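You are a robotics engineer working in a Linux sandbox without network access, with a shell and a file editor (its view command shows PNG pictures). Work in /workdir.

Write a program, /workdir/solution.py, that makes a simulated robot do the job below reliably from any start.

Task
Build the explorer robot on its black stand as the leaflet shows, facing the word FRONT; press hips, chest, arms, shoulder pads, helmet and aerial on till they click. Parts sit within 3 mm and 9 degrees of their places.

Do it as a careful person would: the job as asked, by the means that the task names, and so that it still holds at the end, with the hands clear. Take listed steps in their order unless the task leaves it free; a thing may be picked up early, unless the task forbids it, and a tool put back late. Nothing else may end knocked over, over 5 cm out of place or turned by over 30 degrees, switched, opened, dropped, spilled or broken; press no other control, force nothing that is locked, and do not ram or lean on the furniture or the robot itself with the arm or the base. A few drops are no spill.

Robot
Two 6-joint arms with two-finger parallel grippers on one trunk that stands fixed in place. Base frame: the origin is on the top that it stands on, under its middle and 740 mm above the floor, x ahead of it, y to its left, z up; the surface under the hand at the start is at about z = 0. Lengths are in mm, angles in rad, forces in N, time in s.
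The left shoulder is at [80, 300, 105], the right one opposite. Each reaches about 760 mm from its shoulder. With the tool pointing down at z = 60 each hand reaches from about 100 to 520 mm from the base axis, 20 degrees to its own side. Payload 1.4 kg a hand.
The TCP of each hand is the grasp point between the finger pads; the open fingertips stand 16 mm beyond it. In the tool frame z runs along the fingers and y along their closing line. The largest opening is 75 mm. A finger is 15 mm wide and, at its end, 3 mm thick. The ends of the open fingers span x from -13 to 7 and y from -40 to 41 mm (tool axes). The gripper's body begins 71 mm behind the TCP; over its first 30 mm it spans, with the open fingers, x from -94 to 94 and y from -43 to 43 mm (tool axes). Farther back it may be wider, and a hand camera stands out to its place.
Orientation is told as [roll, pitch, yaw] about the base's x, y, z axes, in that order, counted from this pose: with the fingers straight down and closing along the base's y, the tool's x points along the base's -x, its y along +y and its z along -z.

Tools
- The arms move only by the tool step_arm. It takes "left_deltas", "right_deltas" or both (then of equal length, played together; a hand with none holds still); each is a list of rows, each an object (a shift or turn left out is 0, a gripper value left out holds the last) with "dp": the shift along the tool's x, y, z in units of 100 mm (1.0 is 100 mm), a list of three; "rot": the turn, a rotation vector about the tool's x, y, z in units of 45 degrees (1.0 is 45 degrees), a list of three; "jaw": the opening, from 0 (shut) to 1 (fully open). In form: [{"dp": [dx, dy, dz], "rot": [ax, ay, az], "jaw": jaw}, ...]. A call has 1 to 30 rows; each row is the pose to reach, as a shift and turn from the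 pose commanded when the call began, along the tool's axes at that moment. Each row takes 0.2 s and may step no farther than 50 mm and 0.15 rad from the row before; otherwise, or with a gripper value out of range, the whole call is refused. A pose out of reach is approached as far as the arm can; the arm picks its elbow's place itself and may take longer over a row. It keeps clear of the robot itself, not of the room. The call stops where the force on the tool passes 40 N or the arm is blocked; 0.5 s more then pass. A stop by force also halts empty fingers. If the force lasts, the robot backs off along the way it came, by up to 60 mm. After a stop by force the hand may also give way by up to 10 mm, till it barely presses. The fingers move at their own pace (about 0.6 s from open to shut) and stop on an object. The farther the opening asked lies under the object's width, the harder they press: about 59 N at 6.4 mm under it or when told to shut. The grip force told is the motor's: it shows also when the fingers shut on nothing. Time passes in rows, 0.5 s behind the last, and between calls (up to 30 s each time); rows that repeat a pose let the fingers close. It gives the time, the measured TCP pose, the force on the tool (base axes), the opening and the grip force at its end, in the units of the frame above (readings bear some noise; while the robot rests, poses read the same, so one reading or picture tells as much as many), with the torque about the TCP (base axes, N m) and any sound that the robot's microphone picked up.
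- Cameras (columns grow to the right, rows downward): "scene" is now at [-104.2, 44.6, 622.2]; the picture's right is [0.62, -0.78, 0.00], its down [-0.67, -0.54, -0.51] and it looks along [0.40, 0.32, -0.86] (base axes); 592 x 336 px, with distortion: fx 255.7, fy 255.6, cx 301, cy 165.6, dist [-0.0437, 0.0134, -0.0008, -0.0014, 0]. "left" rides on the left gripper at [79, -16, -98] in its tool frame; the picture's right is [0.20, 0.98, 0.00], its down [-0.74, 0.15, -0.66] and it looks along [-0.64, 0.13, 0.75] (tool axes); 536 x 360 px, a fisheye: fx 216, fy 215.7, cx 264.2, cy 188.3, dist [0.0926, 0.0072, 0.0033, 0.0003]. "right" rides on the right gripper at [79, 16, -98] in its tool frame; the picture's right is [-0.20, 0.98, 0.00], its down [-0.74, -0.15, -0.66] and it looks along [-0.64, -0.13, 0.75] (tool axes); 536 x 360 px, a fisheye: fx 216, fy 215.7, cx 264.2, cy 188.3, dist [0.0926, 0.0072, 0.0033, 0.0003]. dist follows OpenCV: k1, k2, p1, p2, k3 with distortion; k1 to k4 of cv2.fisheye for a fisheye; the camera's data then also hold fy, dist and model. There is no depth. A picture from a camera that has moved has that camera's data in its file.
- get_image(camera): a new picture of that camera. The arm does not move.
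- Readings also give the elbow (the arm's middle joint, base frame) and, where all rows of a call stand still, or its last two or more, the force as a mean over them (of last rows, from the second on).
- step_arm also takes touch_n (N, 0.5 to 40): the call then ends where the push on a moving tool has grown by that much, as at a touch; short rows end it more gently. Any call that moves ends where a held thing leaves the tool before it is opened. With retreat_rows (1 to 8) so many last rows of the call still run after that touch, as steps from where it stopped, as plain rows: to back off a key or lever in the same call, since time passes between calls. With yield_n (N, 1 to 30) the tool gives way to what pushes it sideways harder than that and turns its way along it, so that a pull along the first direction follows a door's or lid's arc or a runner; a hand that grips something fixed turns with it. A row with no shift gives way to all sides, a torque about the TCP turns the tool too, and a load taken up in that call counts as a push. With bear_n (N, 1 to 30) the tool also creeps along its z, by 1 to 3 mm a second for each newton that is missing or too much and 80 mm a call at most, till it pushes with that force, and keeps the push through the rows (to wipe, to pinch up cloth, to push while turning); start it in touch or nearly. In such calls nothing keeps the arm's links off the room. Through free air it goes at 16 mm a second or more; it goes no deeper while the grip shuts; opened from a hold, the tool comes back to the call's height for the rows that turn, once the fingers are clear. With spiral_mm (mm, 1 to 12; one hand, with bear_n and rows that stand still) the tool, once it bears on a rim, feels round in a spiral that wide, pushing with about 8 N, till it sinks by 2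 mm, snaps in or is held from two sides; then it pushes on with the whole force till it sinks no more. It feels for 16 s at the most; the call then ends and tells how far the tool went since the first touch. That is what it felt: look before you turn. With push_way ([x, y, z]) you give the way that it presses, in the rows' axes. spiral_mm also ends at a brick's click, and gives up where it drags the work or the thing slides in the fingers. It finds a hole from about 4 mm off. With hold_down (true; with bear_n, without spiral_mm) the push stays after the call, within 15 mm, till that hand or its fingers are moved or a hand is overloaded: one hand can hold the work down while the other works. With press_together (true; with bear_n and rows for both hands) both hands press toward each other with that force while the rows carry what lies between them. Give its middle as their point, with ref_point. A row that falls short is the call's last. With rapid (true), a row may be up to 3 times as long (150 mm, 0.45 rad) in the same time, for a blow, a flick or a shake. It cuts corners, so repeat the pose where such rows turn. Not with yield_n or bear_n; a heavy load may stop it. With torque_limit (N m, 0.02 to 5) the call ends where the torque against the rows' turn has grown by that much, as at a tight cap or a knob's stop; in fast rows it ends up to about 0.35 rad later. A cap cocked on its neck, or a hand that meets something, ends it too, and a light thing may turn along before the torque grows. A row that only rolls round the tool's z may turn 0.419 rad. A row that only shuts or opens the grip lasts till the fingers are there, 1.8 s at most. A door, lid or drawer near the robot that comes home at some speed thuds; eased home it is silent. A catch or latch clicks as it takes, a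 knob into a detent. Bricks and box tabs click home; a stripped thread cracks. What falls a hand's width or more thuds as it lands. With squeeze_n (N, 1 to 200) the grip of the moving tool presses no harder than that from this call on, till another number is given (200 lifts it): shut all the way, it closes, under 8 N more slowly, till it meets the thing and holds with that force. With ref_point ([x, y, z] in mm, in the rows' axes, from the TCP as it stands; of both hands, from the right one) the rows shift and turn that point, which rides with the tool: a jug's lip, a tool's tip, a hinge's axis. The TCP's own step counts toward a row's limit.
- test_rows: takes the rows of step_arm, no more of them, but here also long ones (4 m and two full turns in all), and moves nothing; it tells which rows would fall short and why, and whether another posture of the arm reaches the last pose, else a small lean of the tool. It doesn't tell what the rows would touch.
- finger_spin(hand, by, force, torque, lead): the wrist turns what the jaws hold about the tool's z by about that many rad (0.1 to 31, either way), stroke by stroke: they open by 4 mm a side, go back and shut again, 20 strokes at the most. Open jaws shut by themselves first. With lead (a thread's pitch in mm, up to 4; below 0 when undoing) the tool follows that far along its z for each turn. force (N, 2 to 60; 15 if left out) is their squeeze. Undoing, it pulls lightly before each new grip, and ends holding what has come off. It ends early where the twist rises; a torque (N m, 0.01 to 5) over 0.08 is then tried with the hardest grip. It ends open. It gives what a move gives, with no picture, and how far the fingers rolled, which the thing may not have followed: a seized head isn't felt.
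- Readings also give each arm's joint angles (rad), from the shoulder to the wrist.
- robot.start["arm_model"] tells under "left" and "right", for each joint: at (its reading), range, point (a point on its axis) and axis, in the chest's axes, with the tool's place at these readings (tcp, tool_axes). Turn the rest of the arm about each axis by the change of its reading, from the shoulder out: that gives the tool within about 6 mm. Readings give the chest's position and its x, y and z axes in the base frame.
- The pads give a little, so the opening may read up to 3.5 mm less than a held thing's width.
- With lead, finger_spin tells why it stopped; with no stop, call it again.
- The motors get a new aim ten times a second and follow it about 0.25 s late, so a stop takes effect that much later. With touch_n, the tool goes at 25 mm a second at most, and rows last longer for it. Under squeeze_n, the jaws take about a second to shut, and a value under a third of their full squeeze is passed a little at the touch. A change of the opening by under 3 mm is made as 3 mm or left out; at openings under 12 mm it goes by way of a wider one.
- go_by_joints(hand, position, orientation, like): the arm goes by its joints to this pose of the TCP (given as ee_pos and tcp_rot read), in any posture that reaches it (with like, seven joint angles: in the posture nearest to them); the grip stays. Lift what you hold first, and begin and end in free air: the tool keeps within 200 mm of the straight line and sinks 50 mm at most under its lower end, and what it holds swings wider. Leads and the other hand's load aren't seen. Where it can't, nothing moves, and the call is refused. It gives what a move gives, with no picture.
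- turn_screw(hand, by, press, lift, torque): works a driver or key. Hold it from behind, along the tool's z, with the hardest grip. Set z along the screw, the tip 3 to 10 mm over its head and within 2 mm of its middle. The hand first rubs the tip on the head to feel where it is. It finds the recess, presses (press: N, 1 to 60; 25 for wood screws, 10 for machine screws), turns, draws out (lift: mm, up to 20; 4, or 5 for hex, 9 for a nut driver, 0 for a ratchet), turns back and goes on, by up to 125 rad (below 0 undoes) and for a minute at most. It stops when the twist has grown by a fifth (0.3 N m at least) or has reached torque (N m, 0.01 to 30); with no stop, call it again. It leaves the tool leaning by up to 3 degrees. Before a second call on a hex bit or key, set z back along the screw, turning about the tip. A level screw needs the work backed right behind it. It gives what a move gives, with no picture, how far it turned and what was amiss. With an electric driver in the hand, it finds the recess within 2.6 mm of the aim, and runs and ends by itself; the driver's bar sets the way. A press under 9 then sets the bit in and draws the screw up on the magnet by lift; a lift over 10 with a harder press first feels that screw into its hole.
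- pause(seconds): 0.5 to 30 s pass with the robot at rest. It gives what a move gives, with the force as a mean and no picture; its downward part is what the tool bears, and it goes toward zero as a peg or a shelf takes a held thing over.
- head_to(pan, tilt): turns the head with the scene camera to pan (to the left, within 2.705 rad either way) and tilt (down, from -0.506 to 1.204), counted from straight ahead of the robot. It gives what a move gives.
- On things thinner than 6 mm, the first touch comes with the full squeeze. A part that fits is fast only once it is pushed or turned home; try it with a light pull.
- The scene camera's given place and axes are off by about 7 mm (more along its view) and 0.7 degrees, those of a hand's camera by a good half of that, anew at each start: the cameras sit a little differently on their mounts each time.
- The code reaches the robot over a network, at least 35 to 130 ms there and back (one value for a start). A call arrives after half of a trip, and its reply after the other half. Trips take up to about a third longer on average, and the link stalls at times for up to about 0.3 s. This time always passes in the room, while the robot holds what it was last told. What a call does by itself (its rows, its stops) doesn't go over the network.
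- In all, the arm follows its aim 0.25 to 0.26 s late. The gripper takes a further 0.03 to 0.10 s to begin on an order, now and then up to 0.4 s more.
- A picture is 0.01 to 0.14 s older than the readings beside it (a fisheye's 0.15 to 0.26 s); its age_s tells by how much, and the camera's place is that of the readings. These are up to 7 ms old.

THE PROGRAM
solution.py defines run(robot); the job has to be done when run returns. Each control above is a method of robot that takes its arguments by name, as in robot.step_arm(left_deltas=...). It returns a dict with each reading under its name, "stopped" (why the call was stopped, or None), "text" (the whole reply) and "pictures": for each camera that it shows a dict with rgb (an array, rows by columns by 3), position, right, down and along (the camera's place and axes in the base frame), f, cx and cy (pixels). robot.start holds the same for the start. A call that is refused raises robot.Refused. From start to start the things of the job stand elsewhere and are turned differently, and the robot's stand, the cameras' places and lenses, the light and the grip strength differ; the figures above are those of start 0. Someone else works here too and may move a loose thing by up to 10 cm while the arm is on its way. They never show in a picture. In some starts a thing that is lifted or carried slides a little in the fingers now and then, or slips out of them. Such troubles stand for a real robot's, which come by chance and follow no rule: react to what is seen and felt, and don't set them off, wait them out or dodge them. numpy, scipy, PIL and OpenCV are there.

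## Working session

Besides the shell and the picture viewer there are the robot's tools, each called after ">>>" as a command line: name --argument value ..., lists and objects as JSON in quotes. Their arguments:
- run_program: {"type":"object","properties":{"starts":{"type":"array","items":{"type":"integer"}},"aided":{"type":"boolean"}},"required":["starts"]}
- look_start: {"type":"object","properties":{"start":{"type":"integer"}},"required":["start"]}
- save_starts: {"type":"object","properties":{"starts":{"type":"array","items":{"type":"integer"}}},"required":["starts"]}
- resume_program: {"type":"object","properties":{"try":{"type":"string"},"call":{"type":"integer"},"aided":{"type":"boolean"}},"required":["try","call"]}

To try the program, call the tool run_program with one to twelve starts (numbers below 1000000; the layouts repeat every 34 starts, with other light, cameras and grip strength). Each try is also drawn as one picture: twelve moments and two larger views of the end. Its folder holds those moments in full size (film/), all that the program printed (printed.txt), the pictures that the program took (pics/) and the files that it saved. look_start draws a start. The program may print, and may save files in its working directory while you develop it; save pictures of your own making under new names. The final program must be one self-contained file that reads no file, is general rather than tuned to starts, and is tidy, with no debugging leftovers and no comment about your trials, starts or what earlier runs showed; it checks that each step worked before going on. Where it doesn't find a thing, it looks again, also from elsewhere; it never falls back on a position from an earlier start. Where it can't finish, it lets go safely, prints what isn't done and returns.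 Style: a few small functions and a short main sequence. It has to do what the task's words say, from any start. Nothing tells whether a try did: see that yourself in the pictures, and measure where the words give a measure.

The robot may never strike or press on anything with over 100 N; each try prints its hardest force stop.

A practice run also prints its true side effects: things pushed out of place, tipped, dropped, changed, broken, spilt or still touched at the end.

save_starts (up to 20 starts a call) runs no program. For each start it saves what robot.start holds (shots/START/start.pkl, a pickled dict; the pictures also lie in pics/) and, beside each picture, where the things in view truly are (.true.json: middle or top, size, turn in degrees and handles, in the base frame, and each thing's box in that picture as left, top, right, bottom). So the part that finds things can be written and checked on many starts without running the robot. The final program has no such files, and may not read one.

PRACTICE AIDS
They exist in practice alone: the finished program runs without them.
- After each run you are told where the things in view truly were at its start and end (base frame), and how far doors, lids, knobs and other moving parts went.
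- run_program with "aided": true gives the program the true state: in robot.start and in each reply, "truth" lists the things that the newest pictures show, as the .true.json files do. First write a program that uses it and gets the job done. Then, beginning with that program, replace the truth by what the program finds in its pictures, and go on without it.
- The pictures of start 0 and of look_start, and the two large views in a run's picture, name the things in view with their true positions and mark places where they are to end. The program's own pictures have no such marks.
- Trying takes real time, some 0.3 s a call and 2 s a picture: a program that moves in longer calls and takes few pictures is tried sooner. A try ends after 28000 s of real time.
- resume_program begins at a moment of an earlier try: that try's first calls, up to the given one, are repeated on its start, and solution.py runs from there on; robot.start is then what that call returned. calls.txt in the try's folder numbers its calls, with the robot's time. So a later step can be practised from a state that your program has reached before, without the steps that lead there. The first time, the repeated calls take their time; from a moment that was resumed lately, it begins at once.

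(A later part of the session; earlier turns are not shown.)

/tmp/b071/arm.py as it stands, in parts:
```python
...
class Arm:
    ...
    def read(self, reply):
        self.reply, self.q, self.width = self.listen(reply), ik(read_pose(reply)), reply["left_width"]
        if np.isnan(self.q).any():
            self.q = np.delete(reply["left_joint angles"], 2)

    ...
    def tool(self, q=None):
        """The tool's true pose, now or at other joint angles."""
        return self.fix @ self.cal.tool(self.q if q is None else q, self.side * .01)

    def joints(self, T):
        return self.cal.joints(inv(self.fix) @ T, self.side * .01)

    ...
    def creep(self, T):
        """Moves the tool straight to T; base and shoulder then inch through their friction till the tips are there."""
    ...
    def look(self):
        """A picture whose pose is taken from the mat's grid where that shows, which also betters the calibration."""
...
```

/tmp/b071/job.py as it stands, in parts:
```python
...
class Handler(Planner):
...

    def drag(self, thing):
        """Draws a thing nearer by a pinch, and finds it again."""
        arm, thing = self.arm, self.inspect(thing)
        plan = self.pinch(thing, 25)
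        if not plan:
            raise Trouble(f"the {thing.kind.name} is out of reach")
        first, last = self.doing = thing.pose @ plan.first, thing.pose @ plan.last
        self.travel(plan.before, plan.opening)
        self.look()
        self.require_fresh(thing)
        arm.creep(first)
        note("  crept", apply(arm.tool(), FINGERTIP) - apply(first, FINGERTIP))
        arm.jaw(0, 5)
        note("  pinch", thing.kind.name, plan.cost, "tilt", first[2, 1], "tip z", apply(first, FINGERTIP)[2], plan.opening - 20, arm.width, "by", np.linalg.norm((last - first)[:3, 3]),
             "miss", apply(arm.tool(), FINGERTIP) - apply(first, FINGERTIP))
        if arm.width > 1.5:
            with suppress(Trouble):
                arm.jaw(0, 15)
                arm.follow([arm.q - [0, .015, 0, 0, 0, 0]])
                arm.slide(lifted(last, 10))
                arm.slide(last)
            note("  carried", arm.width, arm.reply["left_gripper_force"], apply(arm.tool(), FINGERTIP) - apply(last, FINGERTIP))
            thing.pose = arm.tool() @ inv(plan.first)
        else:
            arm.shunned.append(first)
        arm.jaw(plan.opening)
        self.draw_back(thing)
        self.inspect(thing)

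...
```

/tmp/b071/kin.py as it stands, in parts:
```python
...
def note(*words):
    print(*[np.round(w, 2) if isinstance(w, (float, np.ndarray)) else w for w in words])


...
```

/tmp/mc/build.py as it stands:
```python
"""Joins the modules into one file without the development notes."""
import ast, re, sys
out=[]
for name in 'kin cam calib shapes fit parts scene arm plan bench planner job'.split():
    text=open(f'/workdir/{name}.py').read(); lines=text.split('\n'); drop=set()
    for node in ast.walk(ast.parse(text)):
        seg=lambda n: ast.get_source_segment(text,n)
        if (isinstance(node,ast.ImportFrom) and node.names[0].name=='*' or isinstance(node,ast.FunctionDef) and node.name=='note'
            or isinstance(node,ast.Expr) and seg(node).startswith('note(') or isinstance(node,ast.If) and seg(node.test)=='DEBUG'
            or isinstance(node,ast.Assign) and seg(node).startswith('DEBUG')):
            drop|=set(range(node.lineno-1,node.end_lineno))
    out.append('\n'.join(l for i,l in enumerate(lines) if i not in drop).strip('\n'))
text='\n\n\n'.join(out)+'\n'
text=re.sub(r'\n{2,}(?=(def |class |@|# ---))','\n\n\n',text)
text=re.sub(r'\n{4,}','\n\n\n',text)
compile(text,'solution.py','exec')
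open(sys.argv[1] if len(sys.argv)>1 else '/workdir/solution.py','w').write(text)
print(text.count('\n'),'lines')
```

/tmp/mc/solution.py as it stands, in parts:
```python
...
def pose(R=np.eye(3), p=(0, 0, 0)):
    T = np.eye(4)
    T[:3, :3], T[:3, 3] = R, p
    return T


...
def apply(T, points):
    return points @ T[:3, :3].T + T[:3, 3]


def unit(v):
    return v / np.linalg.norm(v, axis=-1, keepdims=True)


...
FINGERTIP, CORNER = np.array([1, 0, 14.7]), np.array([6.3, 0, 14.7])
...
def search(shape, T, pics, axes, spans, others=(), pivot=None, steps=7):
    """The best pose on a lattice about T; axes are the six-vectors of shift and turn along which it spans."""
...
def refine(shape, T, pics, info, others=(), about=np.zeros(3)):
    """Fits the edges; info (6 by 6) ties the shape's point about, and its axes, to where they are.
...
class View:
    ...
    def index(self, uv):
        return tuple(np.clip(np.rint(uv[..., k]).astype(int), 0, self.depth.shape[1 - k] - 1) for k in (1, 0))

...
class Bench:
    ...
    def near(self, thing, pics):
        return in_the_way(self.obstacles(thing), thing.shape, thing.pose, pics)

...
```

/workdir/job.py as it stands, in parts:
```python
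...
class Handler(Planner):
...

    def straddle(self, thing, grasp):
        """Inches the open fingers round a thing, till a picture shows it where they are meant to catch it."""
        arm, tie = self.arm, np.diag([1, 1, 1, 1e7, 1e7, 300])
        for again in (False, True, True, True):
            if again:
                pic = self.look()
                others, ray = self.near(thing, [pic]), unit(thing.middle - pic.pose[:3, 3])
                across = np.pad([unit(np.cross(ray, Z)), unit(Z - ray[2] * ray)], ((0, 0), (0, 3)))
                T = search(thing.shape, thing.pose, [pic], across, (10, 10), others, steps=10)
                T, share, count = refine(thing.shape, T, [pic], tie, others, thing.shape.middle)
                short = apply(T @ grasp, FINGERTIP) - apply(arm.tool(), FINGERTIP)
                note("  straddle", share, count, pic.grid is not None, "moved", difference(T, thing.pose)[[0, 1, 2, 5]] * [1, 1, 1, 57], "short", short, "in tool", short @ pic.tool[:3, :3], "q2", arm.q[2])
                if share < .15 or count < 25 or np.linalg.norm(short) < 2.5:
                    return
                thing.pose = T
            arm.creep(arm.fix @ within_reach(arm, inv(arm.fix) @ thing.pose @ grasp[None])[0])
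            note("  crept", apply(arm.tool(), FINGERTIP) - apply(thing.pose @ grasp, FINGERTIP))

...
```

```bash
cd /workdir && sed -n 290,350p job.py && sed -n 205,335p planner.py && grep -n "def creep" -A25 arm.py
```

```text
        return pics

    def nudge(self, start, end, goal):
        """Slides the leaflet's end back with the shut fingers; only once, so that it stays near its place."""
        self.travel(start, 0)
        self.look()
        self.nudged, self.all(LEAFLET)[0].pose = True, goal
        try:
            self.arm.slide(end, 5)
            note("  nudged", self.arm.tool()[:3, 3] - end[:3, 3], self.arm.reply["left_wrist_force"])
            self.arm.slide(start)
        except Trouble:
            self.free_hand()
        self.survey([], LEAFLET)

    def fetch(self, thing, limit=120, depth=0):
        """Makes one move, of the thing or of one in its way, towards getting it to a handy place. Tells if it did."""
        rakes = [t for t in self.loose() if t.kind is LEFT_ARM]
        if rakes and thing.kind is HELMET and self.radius(thing) > PINCH_REACH:
            raked = self.rake(thing, rakes[0])
            if raked or self.seat().kind is not LEFT_ARM:
                return raked
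        plan = self.way_to(thing)
        push = not (plan or self.nudged) and self.plan_nudge(thing)
        if push:
            self.nudge(*push)
            return True
        blocker = None if plan or depth > 2 else self.blocker(thing)
        if blocker and self.fetch(blocker, depth=depth + 1):
            return True
        plan = plan or self.way_to(thing, 25) or self.plan_lift(thing, 45)
        if isinstance(plan, Plan):
            plan = self.plan_regrasp(thing, limit) or not thing.upright and limit > 100 and self.pinch(thing, 25)
        if isinstance(plan, Pinch):
            self.drag(thing)
        elif plan:
            self.move(thing, plan.goal, plan.rest)
        return bool(plan)

    def urgent(self, thing):
        """Whether a far part had better be fetched now: the arms, or the next part, would stand in the way to it."""
        step, arms = len(self.built), first_step(RIGHT_ARM)
        if self.radius(thing) <= FAR + 20:
            return False
        if self.turn_of(thing) > arms and (step >= arms or self.way_to(thing, 10)):
            return True
        return not self.imagined(step + 1, thing, True).way_to(thing, 10)

    def look_ahead(self):
        """Fetches the far parts of later steps before the growing figure stands in the arm's way."""
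        for step in STEPS[len(self.built) + 1:]:
            for _ in range(8):
                far = [t for t in self.loose() if t.kind is step.kind and self.urgent(t)]
                if not (far and self.fetch(far[0])):
                    break

# ---------------------------------------------------------------- the job

# Where a part is set down to find its peg or hole, try by try: ahead of and beside the measured place.
LANDINGS = [(0, 0), (0, 0), (2.5, 0), (0, -1.3), (0, 1.3), (-3, 0), (5, 0), (3, -1.4), (3, 1.4),
            (0, -2.7), (0, 2.7), (-3, -1.4), (-3, 1.4), (-6, 0)]
    def way_to(self, thing, limit=14):
        """A grasp that lifts the thing, or else a pinch that draws it nearer or out of a tight spot."""
        return self.plan_lift(thing, limit) or (self.radius(thing) > FAR or limit > 14) and self.pinch(thing, limit)

    def strain(self, poses):
        """A cost for tool poses that stretch the arm, or bring the hand's housing near the table or the leaflet."""
        q = self.arm.cal.rough_joints(poses)
        housing = np.swapaxes(poses[:, :3, :3] @ HOUSING.T + poses[:, :3, 3:], 1, 2)
        room = np.min([housing[..., 2] + 2] + [t.shape.gap(t.pose, housing) for t in self.all(LEAFLET)], (0, 2))
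        costs = 3 * np.abs(q[:, 4] - np.pi / 2) + 10 * np.maximum(0, .65 - q[:, 2])
        costs = costs + np.maximum(0, 12 - room) / 5 + np.maximum(0, 6 - room)
        return np.where((margin(q) > .06) & (room > 2), costs, np.inf)

    def rate_pinches(self, thing, poses, halves):
        """Centres pinches on what they catch: poses, widths and costs. A good one also works high, low or short."""
        arm, skin, azimuth = self.arm, apply(thing.pose, thing.kind.skin), self.bearing(thing.middle)[0]
        poses = within_reach(arm, poses)
        poses[:, :3, 3] += pinch_quality(poses, skin, halves)[1][:, None] * poses[:, :3, 1]
        poses = within_reach(arm, poses)
        quality, middle, widths = pinch_quality(poses, skin, halves)
        errors = 3 * Z, -3 * Z, rz(np.radians(azimuth)) @ X * 3
        worst = np.max([pinch_quality(poses, skin + error, halves)[0] for error in errors], 0)
        tilts = np.abs(poses[:, 2, 1])
        finger = poses[:, 2] @ [*FINGERTIP, 1] - (widths / 2 + 12) * tilts
        costs = (quality + worst) / 2 + (2 + widths / 10) * tilts + np.maximum(0, 9 - finger) / 2 + self.strain(poses)
        possible = (np.abs(middle) < 2.5) & (finger > 4) & (widths < OPEN - 20) & (quality < 30)
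        return poses, widths, np.where(possible, costs, np.inf)

    def pinches(self, thing):
        """Cost, tool pose and opening of many pinches of a thing, before and after bettering by random changes."""
        dice = np.random.default_rng(0)
        poses = pinch_poses(apply(thing.pose, thing.kind.skin), *self.bearing(thing.middle), dice)
        poses = poses[margin(self.arm.cal.rough_joints(poses)) > 0][:2000]
        halves = dice.choice([12, 18, OPEN / 2], len(poses))
        poses, widths, costs = self.rate_pinches(thing, poses, halves)
        rough = [(costs[k], poses[k], widths[k] + 20) for k in np.argsort(costs)[:150]]
        for count, spread in zip(np.geomspace(600, 150, 30).astype(int), np.linspace(1, .2, 30)):
            best = np.argsort(costs)[:count]
            poses, widths, costs, halves = (values[best] for values in (poses, widths, costs, halves))
            changes = dice.normal(0, spread, (len(poses), 6)) * [3, 3, 3, .07, .07, .07]
            changed = np.reshape([moved(T, d, apply(T, FINGERTIP)) for T, d in zip(poses, changes)], (-1, 4, 4))
            tried = self.rate_pinches(thing, changed, halves)
            better = tried[2] < costs
            poses[better], widths[better], costs[better] = (values[better] for values in tried)
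        return list(zip(costs, poses, widths + 20)) + rough

    def pinch(self, thing, limit):
        """The best free pinch; the plan's last pose is where the tool draws the thing to, straight back if it can."""
        arm, far, others = self.arm, self.radius(thing) > FAR, self.obstacles(thing)
        key = b"".join(t.pose.tobytes() for t in [thing, *self.all(LEAFLET)])
        if key not in self.known_pinches:
            self.known_pinches[key] = self.pinches(thing)
        options = [(cost + 8 * abs(swerve) + arm.dislike(T[None])[0] / 2, T, opening, swerve)
                   for cost, T, opening in self.known_pinches[key]
                   if cost < limit and is_free(arm, T, opening, self.obstacles(), 2)
                   for swerve in (0, .45, -.45, .9, -.9) if cost + 8 * abs(swerve) < limit]
        for cost, T, opening, swerve in sorted(options, key=itemgetter(0)):
            back = unit((T[:3, 0] * T[2, 2] ** 4 - T[:3, 2] + (BASE - thing.middle) / 600 * far) * [1, 1, 0])
            way = between(T, pose(p=(140 if far else 85) * rz(swerve) @ back) @ T, 14.1)
            way = list(itertools.takewhile(lambda U: is_free(arm, lifted(U, 5), opening, others, 4, floor=2), way))
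            worthwhile = len(way) > 4 and self.on_table(apply(way[-2] @ inv(T), thing.middle))
            before = way_out(arm, T, opening, self.obstacles(), 2) if worthwhile else None
            if before is not None:
                return Pinch(cost, inv(thing.pose) @ T, inv(thing.pose) @ way[-2], opening, before)

    def stroke(self, thing, rake, T, back, G, width):
        """How far a rake that is held thus and laid behind a thing at T can draw it back: cost and shift."""
        arm, hand, others = self.arm, T @ G, self.obstacles(rake, thing)
        held, drawn = (rake.shape, inv(G)), (thing.shape, inv(hand) @ pose(p=-8 * back) @ thing.pose)
        if all(is_free(arm, lifted(hand, height), width, self.obstacles(rake), 4, held) for height in (0, 20, 35)):
            free = lambda shift: all(is_free(arm, pose(p=shift) @ hand, width, others, 4, load, floor)
                                     for load, floor in ((held, 0), (drawn, 9)))
            shifts = list(itertools.takewhile(free, np.outer(range(20, 221, 20), back)))
            if len(shifts) > 6:
                return (11 - len(shifts)) / 2, shifts[-2]

    def plan_rake(self, thing, rake):
        """A grasp with which the figure's left arm, tilted outward, hooks behind a far thing; or a move towards one."""
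        azimuth, hook = self.bearing(thing.middle)[0], LEFT_FIST + 8 * Y
        plain, tasks = np.array([g.G for g in grasps(rake.kind)]), []
        for slant, roll, tilt, side in itertools.product((0, -12, 12), range(-24, 25, 12), (45, 55, 65, 75), (0, 1)):
            R = Rot.from_euler("ZXY", (azimuth + slant, roll, -tilt), degrees=True).as_matrix() @ rz(side * np.pi)
            back = rz(np.radians(azimuth + slant)) @ -X
            T = pose(R, thing.middle - 40 * back - R @ hook)
            T = lifted(T, 6 - rake.shape.bottom(T))
            if apply(T, hook)[2] < 28:
                tasks.append((comfort(self.arm, T @ plain).min(), T, partial(self.stroke, thing, rake, T, back)))
        for places in ((), self.places(rake)):
            plans = [self.choose(rake, T, stroke, 2 * cost + 25 if places else cost + 15, places)
                     for cost, T, stroke in sorted(tasks, key=itemgetter(0))[:12] if cost < np.inf]
            if any(plans):
                return min(filter(None, plans), key=lambda plan: plan.cost)

    def blocker(self, thing):
        """The nearest loose part that keeps the hand from a thing."""
        arm, plan = self.arm, self.imagined(len(self.built), thing, True).way_to(thing, 25)
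        poses = [thing.pose @ plan.first, thing.pose @ plan.last, plan.before] if plan else []
        gap = lambda other, T: clearance(arm, arm.joints(T), plan.opening, [(other.shape, other.pose)], floor=20)
        blockers = [other for other in self.loose() if other is not thing and any(gap(other, T) < 6 for T in poses)]
        return min(blockers, key=self.radius, default=None)

    def plan_nudge(self, thing):
        """If only the leaflet keeps the hand from a thing: a push that slides its near end back by 4 cm."""
        alone = self.imagined(len(self.built), thing, True)
        for leaflet in self.all(LEAFLET):
            if leaflet.shape.gap(leaflet.pose, thing.middle) > 150 or alone.way_to(thing):
                return None
            side = np.sign(apply(inv(leaflet.pose), thing.middle)[0])
            goal = spun(leaflet.pose, side * .14, apply(leaflet.pose, -side * 90 * X))
            alone.things[alone.things.index(leaflet)] = Thing(LEAFLET, goal)
            return alone.way_to(thing) and self.plan_push(leaflet, side, goal)

    def plan_push(self, leaflet, side, goal):
        """The tool poses from and to which the shut fingers push one end of the leaflet, and where that then stands."""
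        arm, others = self.arm, self.obstacles(leaflet)
        for x, z, slant, lean in itertools.product((190, 160, 130, 100), (25, 50, 80), (-15, -30, 0), (40, 25, 55, 10)):
            spot = np.array([side * x, .53 * z - 96, z])
            R = tool(self.bearing(apply(goal, spot))[0] + slant, lean)
            before = lambda board, gap: pose(R, apply(board, spot - gap * Y) - R @ FINGERTIP)
            reached = margin(arm.joints(before(goal, -6))) > .05
            if reached and all(is_free(arm, before(board, 20), 1, others + [(leaflet.shape, board)], 6, room=.1)
                               for board in (leaflet.pose, goal)):
                note("  push", x, z, slant, lean)
                return before(leaflet.pose, 20), before(goal, 0), goal
130:    def creep(self, T):
131-        """Moves the tool straight to T; base and shoulder then inch through their friction till the tips are there."""
132-        self.slide(lifted(T, 4), 6)
133-        J = self.cal.trunk()[:3, :3] @ jac(self.q, FINGERTIP)[:3] * [1, 1, 0, 0, 0, 0]
134-        for _ in range(7):
135-            short = np.linalg.pinv(J) @ (apply(T, FINGERTIP) - apply(self.tool(), FINGERTIP))
136-            way = np.sign(short) * (np.abs(short) > .003)
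137-            if not way.any():
138-                return
139-            slip = np.clip(.6 * friction(self.q) - way * (self.aim - self.slack()), 0, .008)
140-            self.send([self.aim + way * (np.minimum(np.abs(short), .012) + slip)] * 3)
141-
142-    def strays(self):
143-        """Whether the arm, in free air, stands farther from its command than friction explains."""
144-        return self.q[2] > .55 and (np.abs(self.slack() - self.aim) - friction(self.q)).max() > .03
145-
146-    def rise(self, height, step=8.0):
147-        """Lifts the tool straight up; where the arm cannot do so, it leans as it must."""
148-        T = lifted(self.tool(), height)
149-        if margin(self.joints(T)) > .02 and np.hypot(*(fk(self.q)[:3, 3] - BASE)[:2]) > CRAMPED:
150-            return self.slide(T, step)
151-        self.follow([raised(self.q, fk(self.q)[2, 3] + height * k / 4) for k in range(1, 5)])
152-
153-    def slack(self):
154-        """The command under which every joint stays where it is, in the middle of its friction."""
155-        return self.q - SAG
```

```bash
cd /workdir && ls -d tries/* 2>/dev/null | tail -5; ls | head -50 >/dev/null; for d in $(find . -maxdepth 3 -type d -path "*072*" -not -path "*/pics" -not -path "*/film"); do echo == $d; grep -E "straddle|crept|pinch|carried|nudged|push" $d/printed.txt 2>/dev/null | cut -c1-190 | head -40; done; python3 -c "
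for n in (646557, 229722, 325564, 571249, 739260, 347280, 545578, 79299, 767886, 812989, 910223, 217407, 723702, 790148, 764036, 492292, 970587): print(n, n%34, end='; ')"
```

```text
== ./runs/072_start59
  crept [-0.35 -0.78 -1.64]
  straddle 0.32 225.1 True moved [ 0.25  0.38  0.09 -0.06] short [ 0.67  1.51 -0.07] in tool [-1.16  1.11  0.38] q2 1.03
  pinch chest 9.74 tilt -0.41 tip z 31.3 40.677532 39.4 by 70.0 miss [ 0.3  -0.4   1.98]
  carried 11.0 2.5 [72.79 -0.74 11.88]
  crept [-0.55  0.95 -2.35]
  straddle 0.21 208.2 True moved [ 0.28 -0.02  1.08 -0.15] short [ 1.   -0.87  3.92] in tool [-3.74 -0.45 -1.71] q2 0.7
  crept [-3.09  0.98  0.44]
  straddle 0.23 213.6 True moved [-0.13 -0.21 -0.73  0.25] short [ 2.95 -1.24 -1.17] in tool [-1.28 -0.22  3.15] q2 0.72
  crept [ 2.96  0.83 -1.04]
  straddle 0.24 217.5 True moved [-0.28  0.07 -1.47 -0.12] short [-3.24 -0.74 -0.43] in tool [ 2.15 -1.76 -1.88] q2 0.7
  crept [-1.82  0.75 -1.11]
  pinch chest 3.68 tilt 0.02 tip z 9.22 39.97992 40.0 by 70.0 miss [-4.92 -0.06 -3.61]
  carried 39.7 15.5 [-4.08 -0.88 -3.56]
  crept [-0.59 -1.36  0.69]
  straddle 0.35 111.3 True moved [-0.    0.65 -1.23 -1.41] short [ 0.13  2.16 -1.21] in tool [ 2.44 -0.44  0.01] q2 0.52
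  pinch aerial 12.96 tilt 0.84 tip z 21.25 5.7920227 3.2 by 126.0 miss [-0.55 -1.82 -1.01]
  carried 2.6 19.6 [-0.74 -1.83 -0.87]
== ./runs/072_start560080
  push 190 25 -30 55
  nudged [-7.17  6.38  3.56] [-8.2, 2.6, 3.4]
  crept [ 3.25 -0.13  2.46]
  straddle 0.28 100.1 True moved [ 4.17  4.97 -1.56 -0.01] short [ 0.91  5.11 -4.01] in tool [ 6.42 -1.08  0.78] q2 0.56
  crept [ 0.15 -0.16  0.22]
  straddle 0.25 98.5 True moved [2.32 2.58 2.5  0.14] short [2.2  2.7  2.27] in tool [1.74 3.78 0.01] q2 0.49
  crept [-0.7  1.2  0.7]
  straddle 0.21 97.8 True moved [2.76 3.25 1.1  0.53] short [3.57 1.93 0.4 ] in tool [1.97 2.78 2.24] q2 0.43
  crept [-5.82  1.93  0.31]
  pinch aerial 10.5 tilt 0.8 tip z 20.53 4.526306 0.0 by 126.0 miss [ 5.28 12.52 16.4 ]
  crept [ 1.01 -1.07  0.73]
  straddle 0.33 109.2 True moved [ 1.73  1.68 -1.01  0.84] short [ 2.75  3.32 -0.5 ] in tool [3.81 1.63 1.26] q2 0.6
  crept [-0.19  1.09  0.01]
  straddle 0.31 107.3 True moved [1.65 1.24 0.95 0.19] short [1.89 0.1  0.94] in tool [0.14 1.78 1.12] q2 0.55
  pinch aerial 13.54 tilt 0.83 tip z 21.56 4.9461365 2.9 by 126.0 miss [ 2.05  2.93 -1.84]
  carried 0.0 0.0 [ 75.11 -13.69   2.2 ]
  crept [-1.09  0.48  1.66]
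  straddle 0.3 120.4 True moved [ 6.92  6.47 -0.37 -1.42] short [ 7.48  6.1  -2.03] in tool [8.18 3.57 4.2 ] q2 0.57
  crept [-4.69  3.01  7.06]
  straddle 0.25 115.9 True moved [7.09 5.9  1.13 0.22] short [11.86  2.88 -5.93] in tool [ 8.34  1.96 10.52] q2 0.43
  crept [-13.64   7.68  -1.53]
  straddle 0.24 98.2 True moved [-1.05 -1.06 -0.39  0.06] short [12.61 -8.75  1.14] in tool [-4.44  6.   13.46] q2 0.47
  crept [-10.22   7.59   5.06]
  pinch aerial 13.31 tilt 0.83 tip z 20.33 5.8248596 0.0 by 126.0 miss [ 1.37 18.62 -2.41]
  crept [0.51 0.99 0.67]
  straddle 0.25 101.9 True moved [ 4.08  4.2  -0.05 -2.01] short [ 2.86  3.38 -0.72] in tool [3.79 1.84 1.52] q2 0.53
  crept [-3.63  0.37 15.75]
  straddle 0.21 114.6 False moved [ 4.34  4.23  1.62 -0.48] short [  7.8    3.91 -14.13] in tool [10.67 -6.48 10.95] q2 0.53
  crept [-7.29  5.08  0.55]
  straddle 0.23 111.6 True moved [ 0.59  1.03 -6.19 -0.22] short [ 7.81 -4.03 -6.73] in tool [ 0.7  -2.13 10.84] q2 0.43
  crept [-7.3   3.51  1.56]
  pinch aerial 15.1 tilt 0.81 tip z 20.75 5.4640503 0.0 by 126.0 miss [ -0.95  13.6  -10.27]
  crept [ 0.63  0.63 -2.15]
  straddle 0.2 51.9 False moved [ 4.53 -2.81  1.28 -1.02] short [ 4.95 -1.45  4.02] in tool [ 2.69 -5.48  2.34] q2 0.56
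  crept [-3.16 -0.7   1.84]
  straddle 0.23 46.0 True moved [ 7.18 -0.42  6.23  0.67] short [10.59  0.23  4.39] in tool [ 1.3  -9.03  6.94] q2 0.48
  crept [-11.87   0.64 -13.97]
  straddle 0.13 56.6 True moved [ 6.55 -2.1   4.89  0.  ] short [11.42 -3.01 18.15] in tool [  7.72 -20.23   0.65] q2 0.44
  pinch aerial 13.57 tilt -0.84 tip z 21.05 5.8631897 0.0 by 126.0 miss [ 7.45 -2.22 -1.02]
  crept [-1.05  0.53 -1.15]
== ./runs/072_start57
  push 190 25 0 55
  nudged [-0.61 19.89  6.64] [-4.8, 2.6, 1.5]
  crept [4.71 3.15 7.54]
  straddle 0.23 109.1 True moved [ 0.75  0.56 -2.11  1.07] short [-3.54 -2.68 -9.65] in tool [ -1.02 -10.25   2.57] q2 0.62
  crept [2.84 4.5  7.53]
  straddle 0.21 104.6 False moved [-1.66 -0.83 -1.13  0.79] short [-4.19 -5.39 -8.66] in tool [-3.88 -9.86  3.04] q2 0.66
  crept [3.65 5.77 8.55]
  straddle 0.22 104.3 True moved [-0.98 -0.74 -0.34  0.36] short [-4.48 -6.54 -8.89] in tool [ -4.93 -10.3    3.37] q2 0.7
  crept [3.54 7.61 9.31]
  pinch aerial 15.39 tilt 0.86 tip z 20.76 6.8868713 0.0 by 126.0 miss [-2.77  6.5  -8.68]
  crept [4.92 3.59 4.65]
  straddle 0.19 101.4 False moved [ 2.57  1.11 -1.27  1.47] short [-1.75 -2.55 -5.93] in tool [-1.67 -5.98  2.48] q2 0.54
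  crept [2.6  2.69 7.65]
  straddle 0.2 99.4 False moved [-0.46  0.15 -2.6   0.41] short [ -2.89  -2.56 -10.26] in tool [ -1.2  -10.39   3.27] q2 0.54
  crept [ 3.01  3.56 10.66]
  straddle 0.2 94.9 False moved [-0.42 -0.3  -0.22 -0.23] short [ -3.53  -3.85 -10.88] in tool [ -2.57 -11.17   3.78] q2 0.54
  crept [ 3.6   3.27 13.58]
  pinch aerial 17.82 tilt 0.89 tip z 20.78 7.7090454 0.0 by 126.0 miss [ 4.68  8.67 -3.4 ]
  crept [ 0.08 -1.09  0.7 ]
  straddle 0.07 105.2 True moved [ 1.07 -4.88 -3.62 -0.  ] short [ 0.99 -3.79 -4.32] in tool [4.94 1.1  2.88] q2 0.47
  pinch aerial 12.98 tilt -0.79 tip z 21.94 5.024376 3.1 by 126.0 miss [-0.07 -1.36  0.38]
  carried 3.1 19.2 [-0.44 -2.68  1.  ]
== ./runs/072_start437073
646557 13; 229722 18; 325564 14; 571249 15; 739260 32; 347280 4; 545578 14; 79299 11; 767886 30; 812989 15; 910223 9; 217407 11; 723702 12; 790148 22; 764036 22; 492292 6; 970587 23; 
```

```bash
cd /workdir && python3 - <<'EOF'
import re
s = open('job.py').read()
a, b = s.index('    def straddle(self'), s.index('    def drag(self')
new = '''    def straddle(self, thing, grasp):
        """Inches the open fingers round a thing, and once more if a picture shows them a little off it."""
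        arm = self.arm
        arm.creep(thing.pose @ grasp)
        pic = self.look()
        others, ray = self.near(thing, [pic]), unit(thing.middle - pic.pose[:3, 3])
        across = np.pad([unit(np.cross(ray, Z)), unit(Z - ray[2] * ray)], ((0, 0), (0, 3)))
        T = search(thing.shape, thing.pose, [pic], across, (10, 10), others, steps=10)
        T, share, count = refine(thing.shape, T, [pic], np.diag([1, 1, 1, 1e7, 1e7, 300]), others, thing.shape.middle)
        short = np.linalg.norm(apply(T @ grasp, FINGERTIP) - apply(arm.tool(), FINGERTIP))
        note("  straddle", share, count, short, arm.q[2])
        if share > .15 and count > 25 and 2.5 < short < 8 and arm.joints(T @ grasp)[2] > .5:
            thing.pose = T
            arm.creep(T @ grasp)

'''
open('job.py', 'w').write(s[:a] + new + s[b:])
EOF
grep -n "def joints" -A8 arm.py; python3 build.py && python3 -c "import solution" && awk 'length>120' solution.py; wc -l solution.py; diff /tmp/solution_071.py solution.py; python3 -m pyflakes solution.py 2>/dev/null | head; cp solution.py /tmp/solution_073.py; tar czf /tmp/bk_073.tgz *.py; pgrep -af python | head
```

```text
110:    def joints(self, T):
111-        return self.cal.joints(inv(self.fix) @ T, self.side * .01)
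112-
113-    def slide(self, T, step=8.0):
114-        """Moves the tool straight to T."""
115-        path = [self.joints(U) for U in between(self.tool(), T, step)]
116-        if min(margin(q) for q in path) <= 0:
117-            raise Trouble("a straight move is out of reach")
118-        self.follow(path)
2621 lines
2621 solution.py
2011c2011
<         for x, z, slant, lean in itertools.product((190, 160, 130), (25, 50, 80), (-15, -30, 0), (40, 25, 10)):
---
>         for x, z, slant, lean in itertools.product((190, 160, 130, 100), (25, 50, 80), (-15, -30, 0), (40, 25, 55, 10)):
2015,2016c2015,2017
<             if all(is_free(arm, before(board, 20), 1, others + [(leaflet.shape, board)], 6, room=.1)
<                    for board in (leaflet.pose, goal)):
---
>             reached = margin(arm.joints(before(goal, -6))) > .05
>             if reached and all(is_free(arm, before(board, 20), 1, others + [(leaflet.shape, board)], 6, room=.1)
>                                for board in (leaflet.pose, goal)):
2196a2198,2211
>     def straddle(self, thing, grasp):
>         """Inches the open fingers round a thing, and once more if a picture shows them a little off it."""
>         arm = self.arm
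>         arm.creep(thing.pose @ grasp)
>         pic = self.look()
>         others, ray = self.near(thing, [pic]), unit(thing.middle - pic.pose[:3, 3])
>         across = np.pad([unit(np.cross(ray, Z)), unit(Z - ray[2] * ray)], ((0, 0), (0, 3)))
>         T = search(thing.shape, thing.pose, [pic], across, (10, 10), others, steps=10)
>         T, share, count = refine(thing.shape, T, [pic], np.diag([1, 1, 1, 1e7, 1e7, 300]), others, thing.shape.middle)
>         short = np.linalg.norm(apply(T @ grasp, FINGERTIP) - apply(arm.tool(), FINGERTIP))
>         if share > .15 and count > 25 and 2.5 < short < 8 and arm.joints(T @ grasp)[2] > .5:
>             thing.pose = T
>             arm.creep(T @ grasp)
> 
2207c2222
<         arm.creep(first)
---
>         self.straddle(thing, plan.first)
```

>>> run_program --starts '[646557,229722,325564,571249,739260,347280,545578,79299]' --aided false

```text
start 646557: the program ran to its end; ended at 2190 s after 845 calls; force stops 0; side effects: none; picture: runs/073_start646557/film.png
truly, at the start (base frame, mm): purple boot middle [409.0, 368.0, 8.0], turned -118.0 degrees; white shin middle [512.0, 349.0, 22.0], turned -150.0 degrees; grey thigh middle [594.0, 291.0, 18.0], turned -127.0 degrees; purple boot middle [353.0, 316.0, 8.0], turned -144.0 degrees; white shin middle [349.0, 180.0, 22.0], turned -128.0 degrees; grey thigh middle [403.0, 126.0, 18.0], turned -144.0 degrees; black waist middle [552.0, 417.0, 8.0], turned -133.0 degrees; blue air tank middle [317.0, 67.0, 23.0], turned -123.0 degrees; blue air tank middle [245.0, 144.0, 23.0], turned -120.0 degrees; grey backpack middle [297.0, 123.0, 11.0], turned -105.0 degrees; flag middle [236.0, -78.0, 47.0], turned -135.0 degrees; yellow lantern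 middle [202.0, -21.0, 33.0], turned -135.0 degrees; white hip block middle [449.0, 513.0, 25.0], turned -149.0 degrees; purple chest middle [653.0, 379.0, 29.0], turned -124.0 degrees; white arm middle [609.0, 497.0, 38.0], turned -138.0 degrees; white arm middle [101.0, 110.0, 38.0], turned -158.0 degrees
truly, at the end (base frame, mm): purple boot middle [440.0, 268.0, 24.0], turned -135.0 degrees; white shin middle [415.0, 234.0, 54.0], turned -135.0 degrees; grey thigh middle [416.0, 233.0, 94.0], turned -136.0 degrees; purple boot middle [411.0, 239.0, 24.0], turned -135.0 degrees; white shin middle [445.0, 263.0, 54.0], turned -135.0 degrees; grey thigh middle [446.0, 262.0, 94.0], turned -135.0 degrees; black waist middle [431.0, 247.0, 140.0], turned -135.0 degrees; blue air tank middle [441.0, 212.0, 190.0], turned -64.0 degrees; grey backpack middle [454.0, 225.0, 172.0], turned -135.0 degrees; flag middle [429.0, 310.0, 164.0], turned -140.0 degrees; yellow lantern middle [360.0, 238.0, 149.0], turned -85.0 degrees; white hip block middle [430.0, 249.0, 137.0], turned -135.0 degrees; purple chest middle [440.0, 239.0, 178.0], turned -135.0 degrees; white arm middle [451.0, 298.0, 154.0], turned -135.0 degrees; white arm middle [381.0, 228.0, 154.0], turned -135.0 degrees; orange shoulder pad middle [459.0, 275.0, 200.0], turned 45.0 degrees
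step 13: the shoulder pad is not where it was
step 13: the shoulder pad is not where it was
step 13: the shoulder pad is not where it was
step 13: the shoulder pad is not where it was
step 13: the shoulder pad is not where it was
step 13: the shoulder pad is not where it was
step 13: the shoulder pad is not where it was
step 13: the shoulder pad is not where it was
the explorer robot is built

start 229722: the program ran to its end; ended at 3291 s after 1405 calls; force stops 0; side effects: none; picture: runs/073_start229722/film.png
truly, at the start (base frame, mm): purple boot middle [368.0, 403.0, 8.0], turned -159.0 degrees; white shin middle [551.0, 240.0, 22.0], turned -135.0 degrees; grey thigh middle [467.0, 376.0, 18.0], turned -121.0 degrees; purple boot middle [263.0, 314.0, 8.0], turned -146.0 degrees; white shin middle [332.0, 332.0, 22.0], turned -123.0 degrees; grey thigh middle [432.0, 121.0, 18.0], turned -143.0 degrees; black waist middle [561.0, 448.0, 8.0], turned -128.0 degrees; blue air tank middle [294.0, 68.0, 23.0], turned -133.0 degrees; blue air tank middle [293.0, -29.0, 23.0], turned -108.0 degrees; grey backpack middle [269.0, 117.0, 11.0], turned -116.0 degrees; flag middle [236.0, -78.0, 47.0], turned -135.0 degrees; yellow lantern middle [202.0, -21.0, 33.0], turned -135.0 degrees; white hip block middle [482.0, 488.0, 25.0], turned -158.0 degrees; purple chest middle [645.0, 365.0, 29.0], turned -141.0 degrees; white arm middle [525.0, 590.0, 38.0], turned -131.0 degrees; white arm middle [84.0, 153.0, 38.0], turned -171.0 degrees
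truly, at the end (base frame, mm): purple boot middle [440.0, 268.0, 24.0], turned -135.0 degrees; white shin middle [445.0, 263.0, 54.0], turned -135.0 degrees; grey thigh middle [416.0, 233.0, 94.0], turned -135.0 degrees; purple boot middle [411.0, 238.0, 24.0], turned -135.0 degrees; white shin middle [415.0, 234.0, 54.0], turned -134.0 degrees; grey thigh middle [446.0, 262.0, 94.0], turned -135.0 degrees; black waist middle [431.0, 247.0, 140.0], turned -134.0 degrees; blue air tank middle [441.0, 212.0, 190.0], turned -108.0 degrees; grey backpack middle [454.0, 225.0, 172.0], turned -135.0 degrees; flag middle [429.0, 309.0, 164.0], turned -137.0 degrees; yellow lantern middle [359.0, 237.0, 149.0], turned -86.0 degrees; white hip block middle [430.0, 249.0, 137.0], turned -135.0 degrees; purple chest middle [440.0, 239.0, 178.0], turned -135.0 degrees; white arm middle [451.0, 298.0, 154.0], turned -135.0 degrees; white arm middle [381.0, 227.0, 154.0], turned -134.0 degrees; orange shoulder pad middle [404.0, 220.0, 200.0], turned -135.0 degrees
step 12: the shoulder pad is not where it was
step 13: the shoulder pad cannot be brought to its place
step 13: the shoulder pad cannot be brought to its place
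step 13: the shoulder pad cannot be brought to its place
step 13: the shoulder pad cannot be brought to its place
step 13: the shoulder pad cannot be brought to its place
step 16: stopped in row 9 (left hand): the held thing left the tool; the commanded pose is now the measured one
step 16: the tank is not home
the explorer robot is built

start 325564: the program ran to its end; ended at 1269 s after 607 calls; force stops 0; side effects: none; picture: runs/073_start325564/film.png
truly, at the start (base frame, mm): purple boot middle [353.0, 357.0, 8.0], turned -134.0 degrees; white shin middle [409.0, 382.0, 22.0], turned -139.0 degrees; grey thigh middle [552.0, 200.0, 18.0], turned -171.0 degrees; purple boot middle [309.0, 134.0, 8.0], turned -140.0 degrees; white shin middle [302.0, 287.0, 22.0], turned -166.0 degrees; grey thigh middle [433.0, 69.0, 18.0], turned -105.0 degrees; black waist middle [538.0, 421.0, 8.0], turned -178.0 degrees; blue air tank middle [339.0, 73.0, 23.0], turned -173.0 degrees; blue air tank middle [387.0, 18.0, 23.0], turned -115.0 degrees; grey backpack middle [245.0, 108.0, 11.0], turned -148.0 degrees; flag middle [236.0, -78.0, 47.0], turned -135.0 degrees; yellow lantern middle [202.0, -21.0, 33.0], turned -135.0 degrees; white hip block middle [368.0, 488.0, 25.0], turned -142.0 degrees; purple chest middle [656.0, 365.0, 29.0], turned -108.0 degrees; white arm middle [481.0, 533.0, 38.0], turned -133.0 degrees; white arm middle [122.0, 105.0, 38.0], turned -152.0 degrees
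truly, at the end (base frame, mm): purple boot middle [411.0, 240.0, 24.0], turned -134.0 degrees; white shin middle [444.0, 265.0, 54.0], turned -133.0 degrees; grey thigh middle [417.0, 234.0, 94.0], turned 137.0 degrees; purple boot middle [440.0, 270.0, 24.0], turned -133.0 degrees; white shin middle [416.0, 235.0, 54.0], turned -134.0 degrees; grey thigh middle [445.0, 265.0, 94.0], turned -133.0 degrees; black waist middle [431.0, 249.0, 140.0], turned -133.0 degrees; blue air tank middle [440.0, 215.0, 190.0], turned -162.0 degrees; grey backpack middle [454.0, 227.0, 172.0], turned -137.0 degrees; flag middle [428.0, 311.0, 164.0], turned -136.0 degrees; yellow lantern middle [359.0, 239.0, 149.0], turned -79.0 degrees; white hip block middle [429.0, 251.0, 137.0], turned -133.0 degrees; purple chest middle [439.0, 241.0, 178.0], turned -134.0 degrees; white arm middle [450.0, 300.0, 154.0], turned -134.0 degrees; white arm middle [381.0, 229.0, 154.0], turned -134.0 degrees; orange shoulder pad middle [458.0, 277.0, 200.0], turned -135.0 degrees
the explorer robot is built

start 571249: the program ran to its end; ended at 1179 s after 561 calls; force stops 0; side effects: none; picture: runs/073_start571249/film.png
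truly, at the start (base frame, mm): purple boot middle [337.0, 417.0, 8.0], turned -167.0 degrees; white shin middle [521.0, 324.0, 22.0], turned -147.0 degrees; grey thigh middle [499.0, 184.0, 18.0], turned -161.0 degrees; purple boot middle [233.0, 310.0, 8.0], turned -161.0 degrees; white shin middle [346.0, 161.0, 22.0], turned -165.0 degrees; grey thigh middle [384.0, 112.0, 18.0], turned -96.0 degrees; black waist middle [595.0, 285.0, 8.0], turned -126.0 degrees; blue air tank middle [388.0, -11.0, 23.0], turned -160.0 degrees; blue air tank middle [329.0, 98.0, 23.0], turned -128.0 degrees; grey backpack middle [228.0, 120.0, 11.0], turned -136.0 degrees; flag middle [236.0, -78.0, 47.0], turned -135.0 degrees; yellow lantern middle [202.0, -21.0, 33.0], turned -135.0 degrees; white hip block middle [418.0, 534.0, 25.0], turned -122.0 degrees; purple chest middle [634.0, 376.0, 29.0], turned -136.0 degrees; white arm middle [585.0, 568.0, 38.0], turned -146.0 degrees; white arm middle [175.0, 63.0, 38.0], turned -150.0 degrees
truly, at the end (base frame, mm): purple boot middle [411.0, 238.0, 24.0], turned -135.0 degrees; white shin middle [416.0, 234.0, 54.0], turned -135.0 degrees; grey thigh middle [416.0, 233.0, 94.0], turned 135.0 degrees; purple boot middle [441.0, 268.0, 24.0], turned -135.0 degrees; white shin middle [445.0, 263.0, 54.0], turned -134.0 degrees; grey thigh middle [446.0, 262.0, 94.0], turned -135.0 degrees; black waist middle [432.0, 248.0, 140.0], turned -136.0 degrees; blue air tank middle [442.0, 212.0, 190.0], turned -145.0 degrees; grey backpack middle [454.0, 225.0, 172.0], turned -133.0 degrees; flag middle [429.0, 308.0, 164.0], turned -136.0 degrees; yellow lantern middle [359.0, 237.0, 149.0], turned -69.0 degrees; white hip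 block middle [430.0, 249.0, 137.0], turned -135.0 degrees; purple chest middle [440.0, 239.0, 178.0], turned -134.0 degrees; white arm middle [451.0, 298.0, 154.0], turned -135.0 degrees; white arm middle [381.0, 227.0, 154.0], turned -134.0 degrees; orange shoulder pad middle [459.0, 275.0, 200.0], turned -135.0 degrees
the explorer robot is built

start 739260: the program ran to its end; ended at 2280 s after 955 calls; force stops 0; side effects: none; picture: runs/073_start739260/film.png
truly, at the start (base frame, mm): purple boot middle [447.0, 455.0, 8.0], turned -130.0 degrees; white shin middle [419.0, 361.0, 22.0], turned -130.0 degrees; grey thigh middle [522.0, 186.0, 18.0], turned -137.0 degrees; purple boot middle [225.0, 273.0, 8.0], turned -119.0 degrees; white shin middle [323.0, 323.0, 22.0], turned -130.0 degrees; grey thigh middle [400.0, 65.0, 18.0], turned -118.0 degrees; black waist middle [524.0, 458.0, 8.0], turned -170.0 degrees; blue air tank middle [304.0, 83.0, 23.0], turned -108.0 degrees; blue air tank middle [306.0, -15.0, 23.0], turned -148.0 degrees; grey backpack middle [339.0, 138.0, 11.0], turned -149.0 degrees; flag middle [236.0, -78.0, 47.0], turned -135.0 degrees; yellow lantern middle [202.0, -21.0, 33.0], turned -135.0 degrees; white hip block middle [398.0, 511.0, 25.0], turned -102.0 degrees; purple chest middle [665.0, 343.0, 29.0], turned -136.0 degrees; white arm middle [610.0, 545.0, 38.0], turned -121.0 degrees; white arm middle [143.0, 232.0, 38.0], turned -111.0 degrees
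truly, at the end (base frame, mm): purple boot middle [441.0, 268.0, 24.0], turned -135.0 degrees; white shin middle [416.0, 234.0, 54.0], turned -135.0 degrees; grey thigh middle [416.0, 233.0, 94.0], turned 135.0 degrees; purple boot middle [411.0, 239.0, 24.0], turned -136.0 degrees; white shin middle [445.0, 263.0, 54.0], turned -135.0 degrees; grey thigh middle [446.0, 262.0, 94.0], turned -135.0 degrees; black waist middle [431.0, 248.0, 140.0], turned -135.0 degrees; blue air tank middle [440.0, 212.0, 190.0], turned -106.0 degrees; blue air tank middle [466.0, 237.0, 190.0], turned -126.0 degrees; grey backpack middle [453.0, 225.0, 172.0], turned 44.0 degrees; flag middle [236.0, -78.0, 47.0], turned -135.0 degrees; yellow lantern middle [202.0, -21.0, 33.0], turned -135.0 degrees; white hip block middle [430.0, 249.0, 137.0], turned -135.0 degrees; purple chest middle [439.0, 239.0, 178.0], turned -136.0 degrees; white arm middle [452.0, 297.0, 154.0], turned -136.0 degrees; white arm middle [380.0, 228.0, 154.0], turned -134.0 degrees
step 11: stopped in row 24 (left hand): the held thing left the tool; the commanded pose is now the measured one
step 18: the aerial cannot be brought to its place
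step 18: the aerial cannot be brought to its place
step 18: the aerial cannot be brought to its place
step 18: the aerial cannot be brought to its place
step 18: the aerial cannot be brought to its place
step 18: the aerial cannot be brought to its place
step 18: the aerial cannot be brought to its place
step 18: the aerial cannot be brought to its place
step 18: the aerial cannot be brought to its place
step 18: the aerial cannot be brought to its place
step 18: the aerial cannot be brought to its place
step 18: the aerial cannot be brought to its place
not mounted: aerial, lantern, flag

start 347280: the program ran to its end; ended at 1505 s after 672 calls; force stops 0; side effects: none; picture: runs/073_start347280/film.png
truly, at the start (base frame, mm): purple boot middle [521.0, 331.0, 8.0], turned -143.0 degrees; white shin middle [388.0, 373.0, 22.0], turned -130.0 degrees; grey thigh middle [575.0, 347.0, 18.0], turned -153.0 degrees; purple boot middle [320.0, 350.0, 8.0], turned -124.0 degrees; white shin middle [329.0, 146.0, 22.0], turned -157.0 degrees; grey thigh middle [386.0, 111.0, 18.0], turned -131.0 degrees; blue air tank middle [357.0, 183.0, 23.0], turned -121.0 degrees; blue air tank middle [287.0, 79.0, 23.0], turned -117.0 degrees; grey backpack middle [231.0, 96.0, 11.0], turned -136.0 degrees; flag middle [236.0, -78.0, 47.0], turned -135.0 degrees; yellow lantern middle [202.0, -21.0, 33.0], turned -135.0 degrees; white hip block middle [497.0, 503.0, 25.0], turned -110.0 degrees; purple chest middle [697.0, 285.0, 29.0], turned -139.0 degrees; white arm middle [641.0, 477.0, 38.0], turned -131.0 degrees; white arm middle [121.0, 82.0, 38.0], turned -120.0 degrees; orange shoulder pad middle [315.0, 270.0, 8.0], turned -127.0 degrees
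truly, at the end (base frame, mm): purple boot middle [441.0, 268.0, 24.0], turned -135.0 degrees; white shin middle [445.0, 264.0, 54.0], turned -135.0 degrees; grey thigh middle [416.0, 233.0, 94.0], turned -135.0 degrees; purple boot middle [411.0, 239.0, 24.0], turned -136.0 degrees; white shin middle [416.0, 234.0, 54.0], turned -136.0 degrees; grey thigh middle [446.0, 263.0, 94.0], turned -135.0 degrees; black waist middle [431.0, 248.0, 140.0], turned -135.0 degrees; blue air tank middle [440.0, 213.0, 190.0], turned -179.0 degrees; flag middle [431.0, 310.0, 165.0], turned -137.0 degrees; yellow lantern middle [359.0, 238.0, 149.0], turned -79.0 degrees; white hip block middle [430.0, 249.0, 137.0], turned -135.0 degrees; purple chest middle [440.0, 239.0, 178.0], turned -135.0 degrees; white arm middle [451.0, 298.0, 154.0], turned -135.0 degrees; white arm middle [381.0, 228.0, 154.0], turned -135.0 degrees; orange shoulder pad middle [404.0, 220.0, 200.0], turned 44.0 degrees; orange shoulder pad middle [459.0, 275.0, 200.0], turned 45.0 degrees
step 7: the helmet does not stand where it was put
the explorer robot is built

start 545578: the program ran to its end; ended at 1320 s after 597 calls; force stops 0; side effects: none; picture: runs/073_start545578/film.png
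truly, at the start (base frame, mm): purple boot middle [353.0, 357.0, 8.0], turned -134.0 degrees; white shin middle [409.0, 382.0, 22.0], turned -139.0 degrees; grey thigh middle [552.0, 200.0, 18.0], turned -171.0 degrees; purple boot middle [309.0, 134.0, 8.0], turned -140.0 degrees; white shin middle [302.0, 287.0, 22.0], turned -166.0 degrees; grey thigh middle [433.0, 69.0, 18.0], turned -105.0 degrees; black waist middle [538.0, 421.0, 8.0], turned -178.0 degrees; blue air tank middle [339.0, 73.0, 23.0], turned -173.0 degrees; blue air tank middle [387.0, 18.0, 23.0], turned -115.0 degrees; grey backpack middle [245.0, 108.0, 11.0], turned -148.0 degrees; flag middle [236.0, -78.0, 47.0], turned -135.0 degrees; yellow lantern middle [202.0, -21.0, 33.0], turned -135.0 degrees; white hip block middle [368.0, 488.0, 25.0], turned -142.0 degrees; purple chest middle [656.0, 365.0, 29.0], turned -108.0 degrees; white arm middle [481.0, 533.0, 38.0], turned -133.0 degrees; white arm middle [122.0, 105.0, 38.0], turned -152.0 degrees
truly, at the end (base frame, mm): purple boot middle [411.0, 239.0, 24.0], turned -134.0 degrees; white shin middle [445.0, 265.0, 54.0], turned -134.0 degrees; grey thigh middle [416.0, 233.0, 94.0], turned 136.0 degrees; purple boot middle [440.0, 269.0, 24.0], turned -134.0 degrees; white shin middle [415.0, 235.0, 54.0], turned -134.0 degrees; grey thigh middle [445.0, 264.0, 94.0], turned -134.0 degrees; black waist middle [431.0, 249.0, 140.0], turned -134.0 degrees; blue air tank middle [440.0, 214.0, 190.0], turned -165.0 degrees; blue air tank middle [466.0, 239.0, 190.0], turned -123.0 degrees; grey backpack middle [454.0, 226.0, 172.0], turned -136.0 degrees; flag middle [429.0, 310.0, 164.0], turned -136.0 degrees; yellow lantern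 middle [359.0, 238.0, 149.0], turned -80.0 degrees; white hip block middle [430.0, 250.0, 137.0], turned -134.0 degrees; purple chest middle [439.0, 240.0, 178.0], turned -135.0 degrees; white arm middle [451.0, 299.0, 154.0], turned -135.0 degrees; white arm middle [381.0, 228.0, 154.0], turned -135.0 degrees
the explorer robot is built

start 79299: the program ran to its end; ended at 2082 s after 910 calls; force stops 0; side effects: none; picture: runs/073_start79299/film.png
truly, at the start (base frame, mm): purple boot middle [497.0, 439.0, 8.0], turned -153.0 degrees; white shin middle [394.0, 355.0, 22.0], turned -138.0 degrees; grey thigh middle [546.0, 275.0, 18.0], turned -130.0 degrees; purple boot middle [259.0, 311.0, 8.0], turned -138.0 degrees; white shin middle [344.0, 148.0, 22.0], turned -154.0 degrees; grey thigh middle [302.0, 111.0, 18.0], turned -103.0 degrees; black waist middle [480.0, 375.0, 8.0], turned -148.0 degrees; blue air tank middle [257.0, 79.0, 23.0], turned -102.0 degrees; blue air tank middle [365.0, 60.0, 23.0], turned -115.0 degrees; grey backpack middle [241.0, 147.0, 11.0], turned -125.0 degrees; flag middle [236.0, -78.0, 47.0], turned -135.0 degrees; yellow lantern middle [202.0, -21.0, 33.0], turned -135.0 degrees; white hip block middle [546.0, 501.0, 25.0], turned -154.0 degrees; purple chest middle [705.0, 256.0, 29.0], turned -171.0 degrees; white arm middle [647.0, 372.0, 38.0], turned -165.0 degrees; white arm middle [112.0, 66.0, 38.0], turned -125.0 degrees
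truly, at the end (base frame, mm): purple boot middle [441.0, 268.0, 24.0], turned -135.0 degrees; white shin middle [445.0, 263.0, 54.0], turned -135.0 degrees; grey thigh middle [416.0, 233.0, 94.0], turned -135.0 degrees; purple boot middle [411.0, 238.0, 24.0], turned -135.0 degrees; white shin middle [416.0, 234.0, 54.0], turned -135.0 degrees; grey thigh middle [446.0, 263.0, 94.0], turned -135.0 degrees; black waist middle [431.0, 248.0, 140.0], turned -135.0 degrees; blue air tank middle [440.0, 213.0, 190.0], turned -80.0 degrees; blue air tank middle [466.0, 237.0, 190.0], turned -137.0 degrees; grey backpack middle [454.0, 225.0, 172.0], turned -138.0 degrees; flag middle [431.0, 310.0, 165.0], turned -137.0 degrees; yellow lantern middle [359.0, 237.0, 149.0], turned -85.0 degrees; white hip block middle [430.0, 249.0, 137.0], turned -135.0 degrees; purple chest middle [439.0, 239.0, 178.0], turned -135.0 degrees; white arm middle [451.0, 298.0, 154.0], turned -136.0 degrees; white arm middle [381.0, 227.0, 154.0], turned -134.0 degrees
step 3: the shin is not where it was
step 20: the grip on the flag is wrong
step 20: the flag cannot be brought to its place
step 20: the flag is not home
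step 20: the grip on the flag is wrong
the explorer robot is built
```

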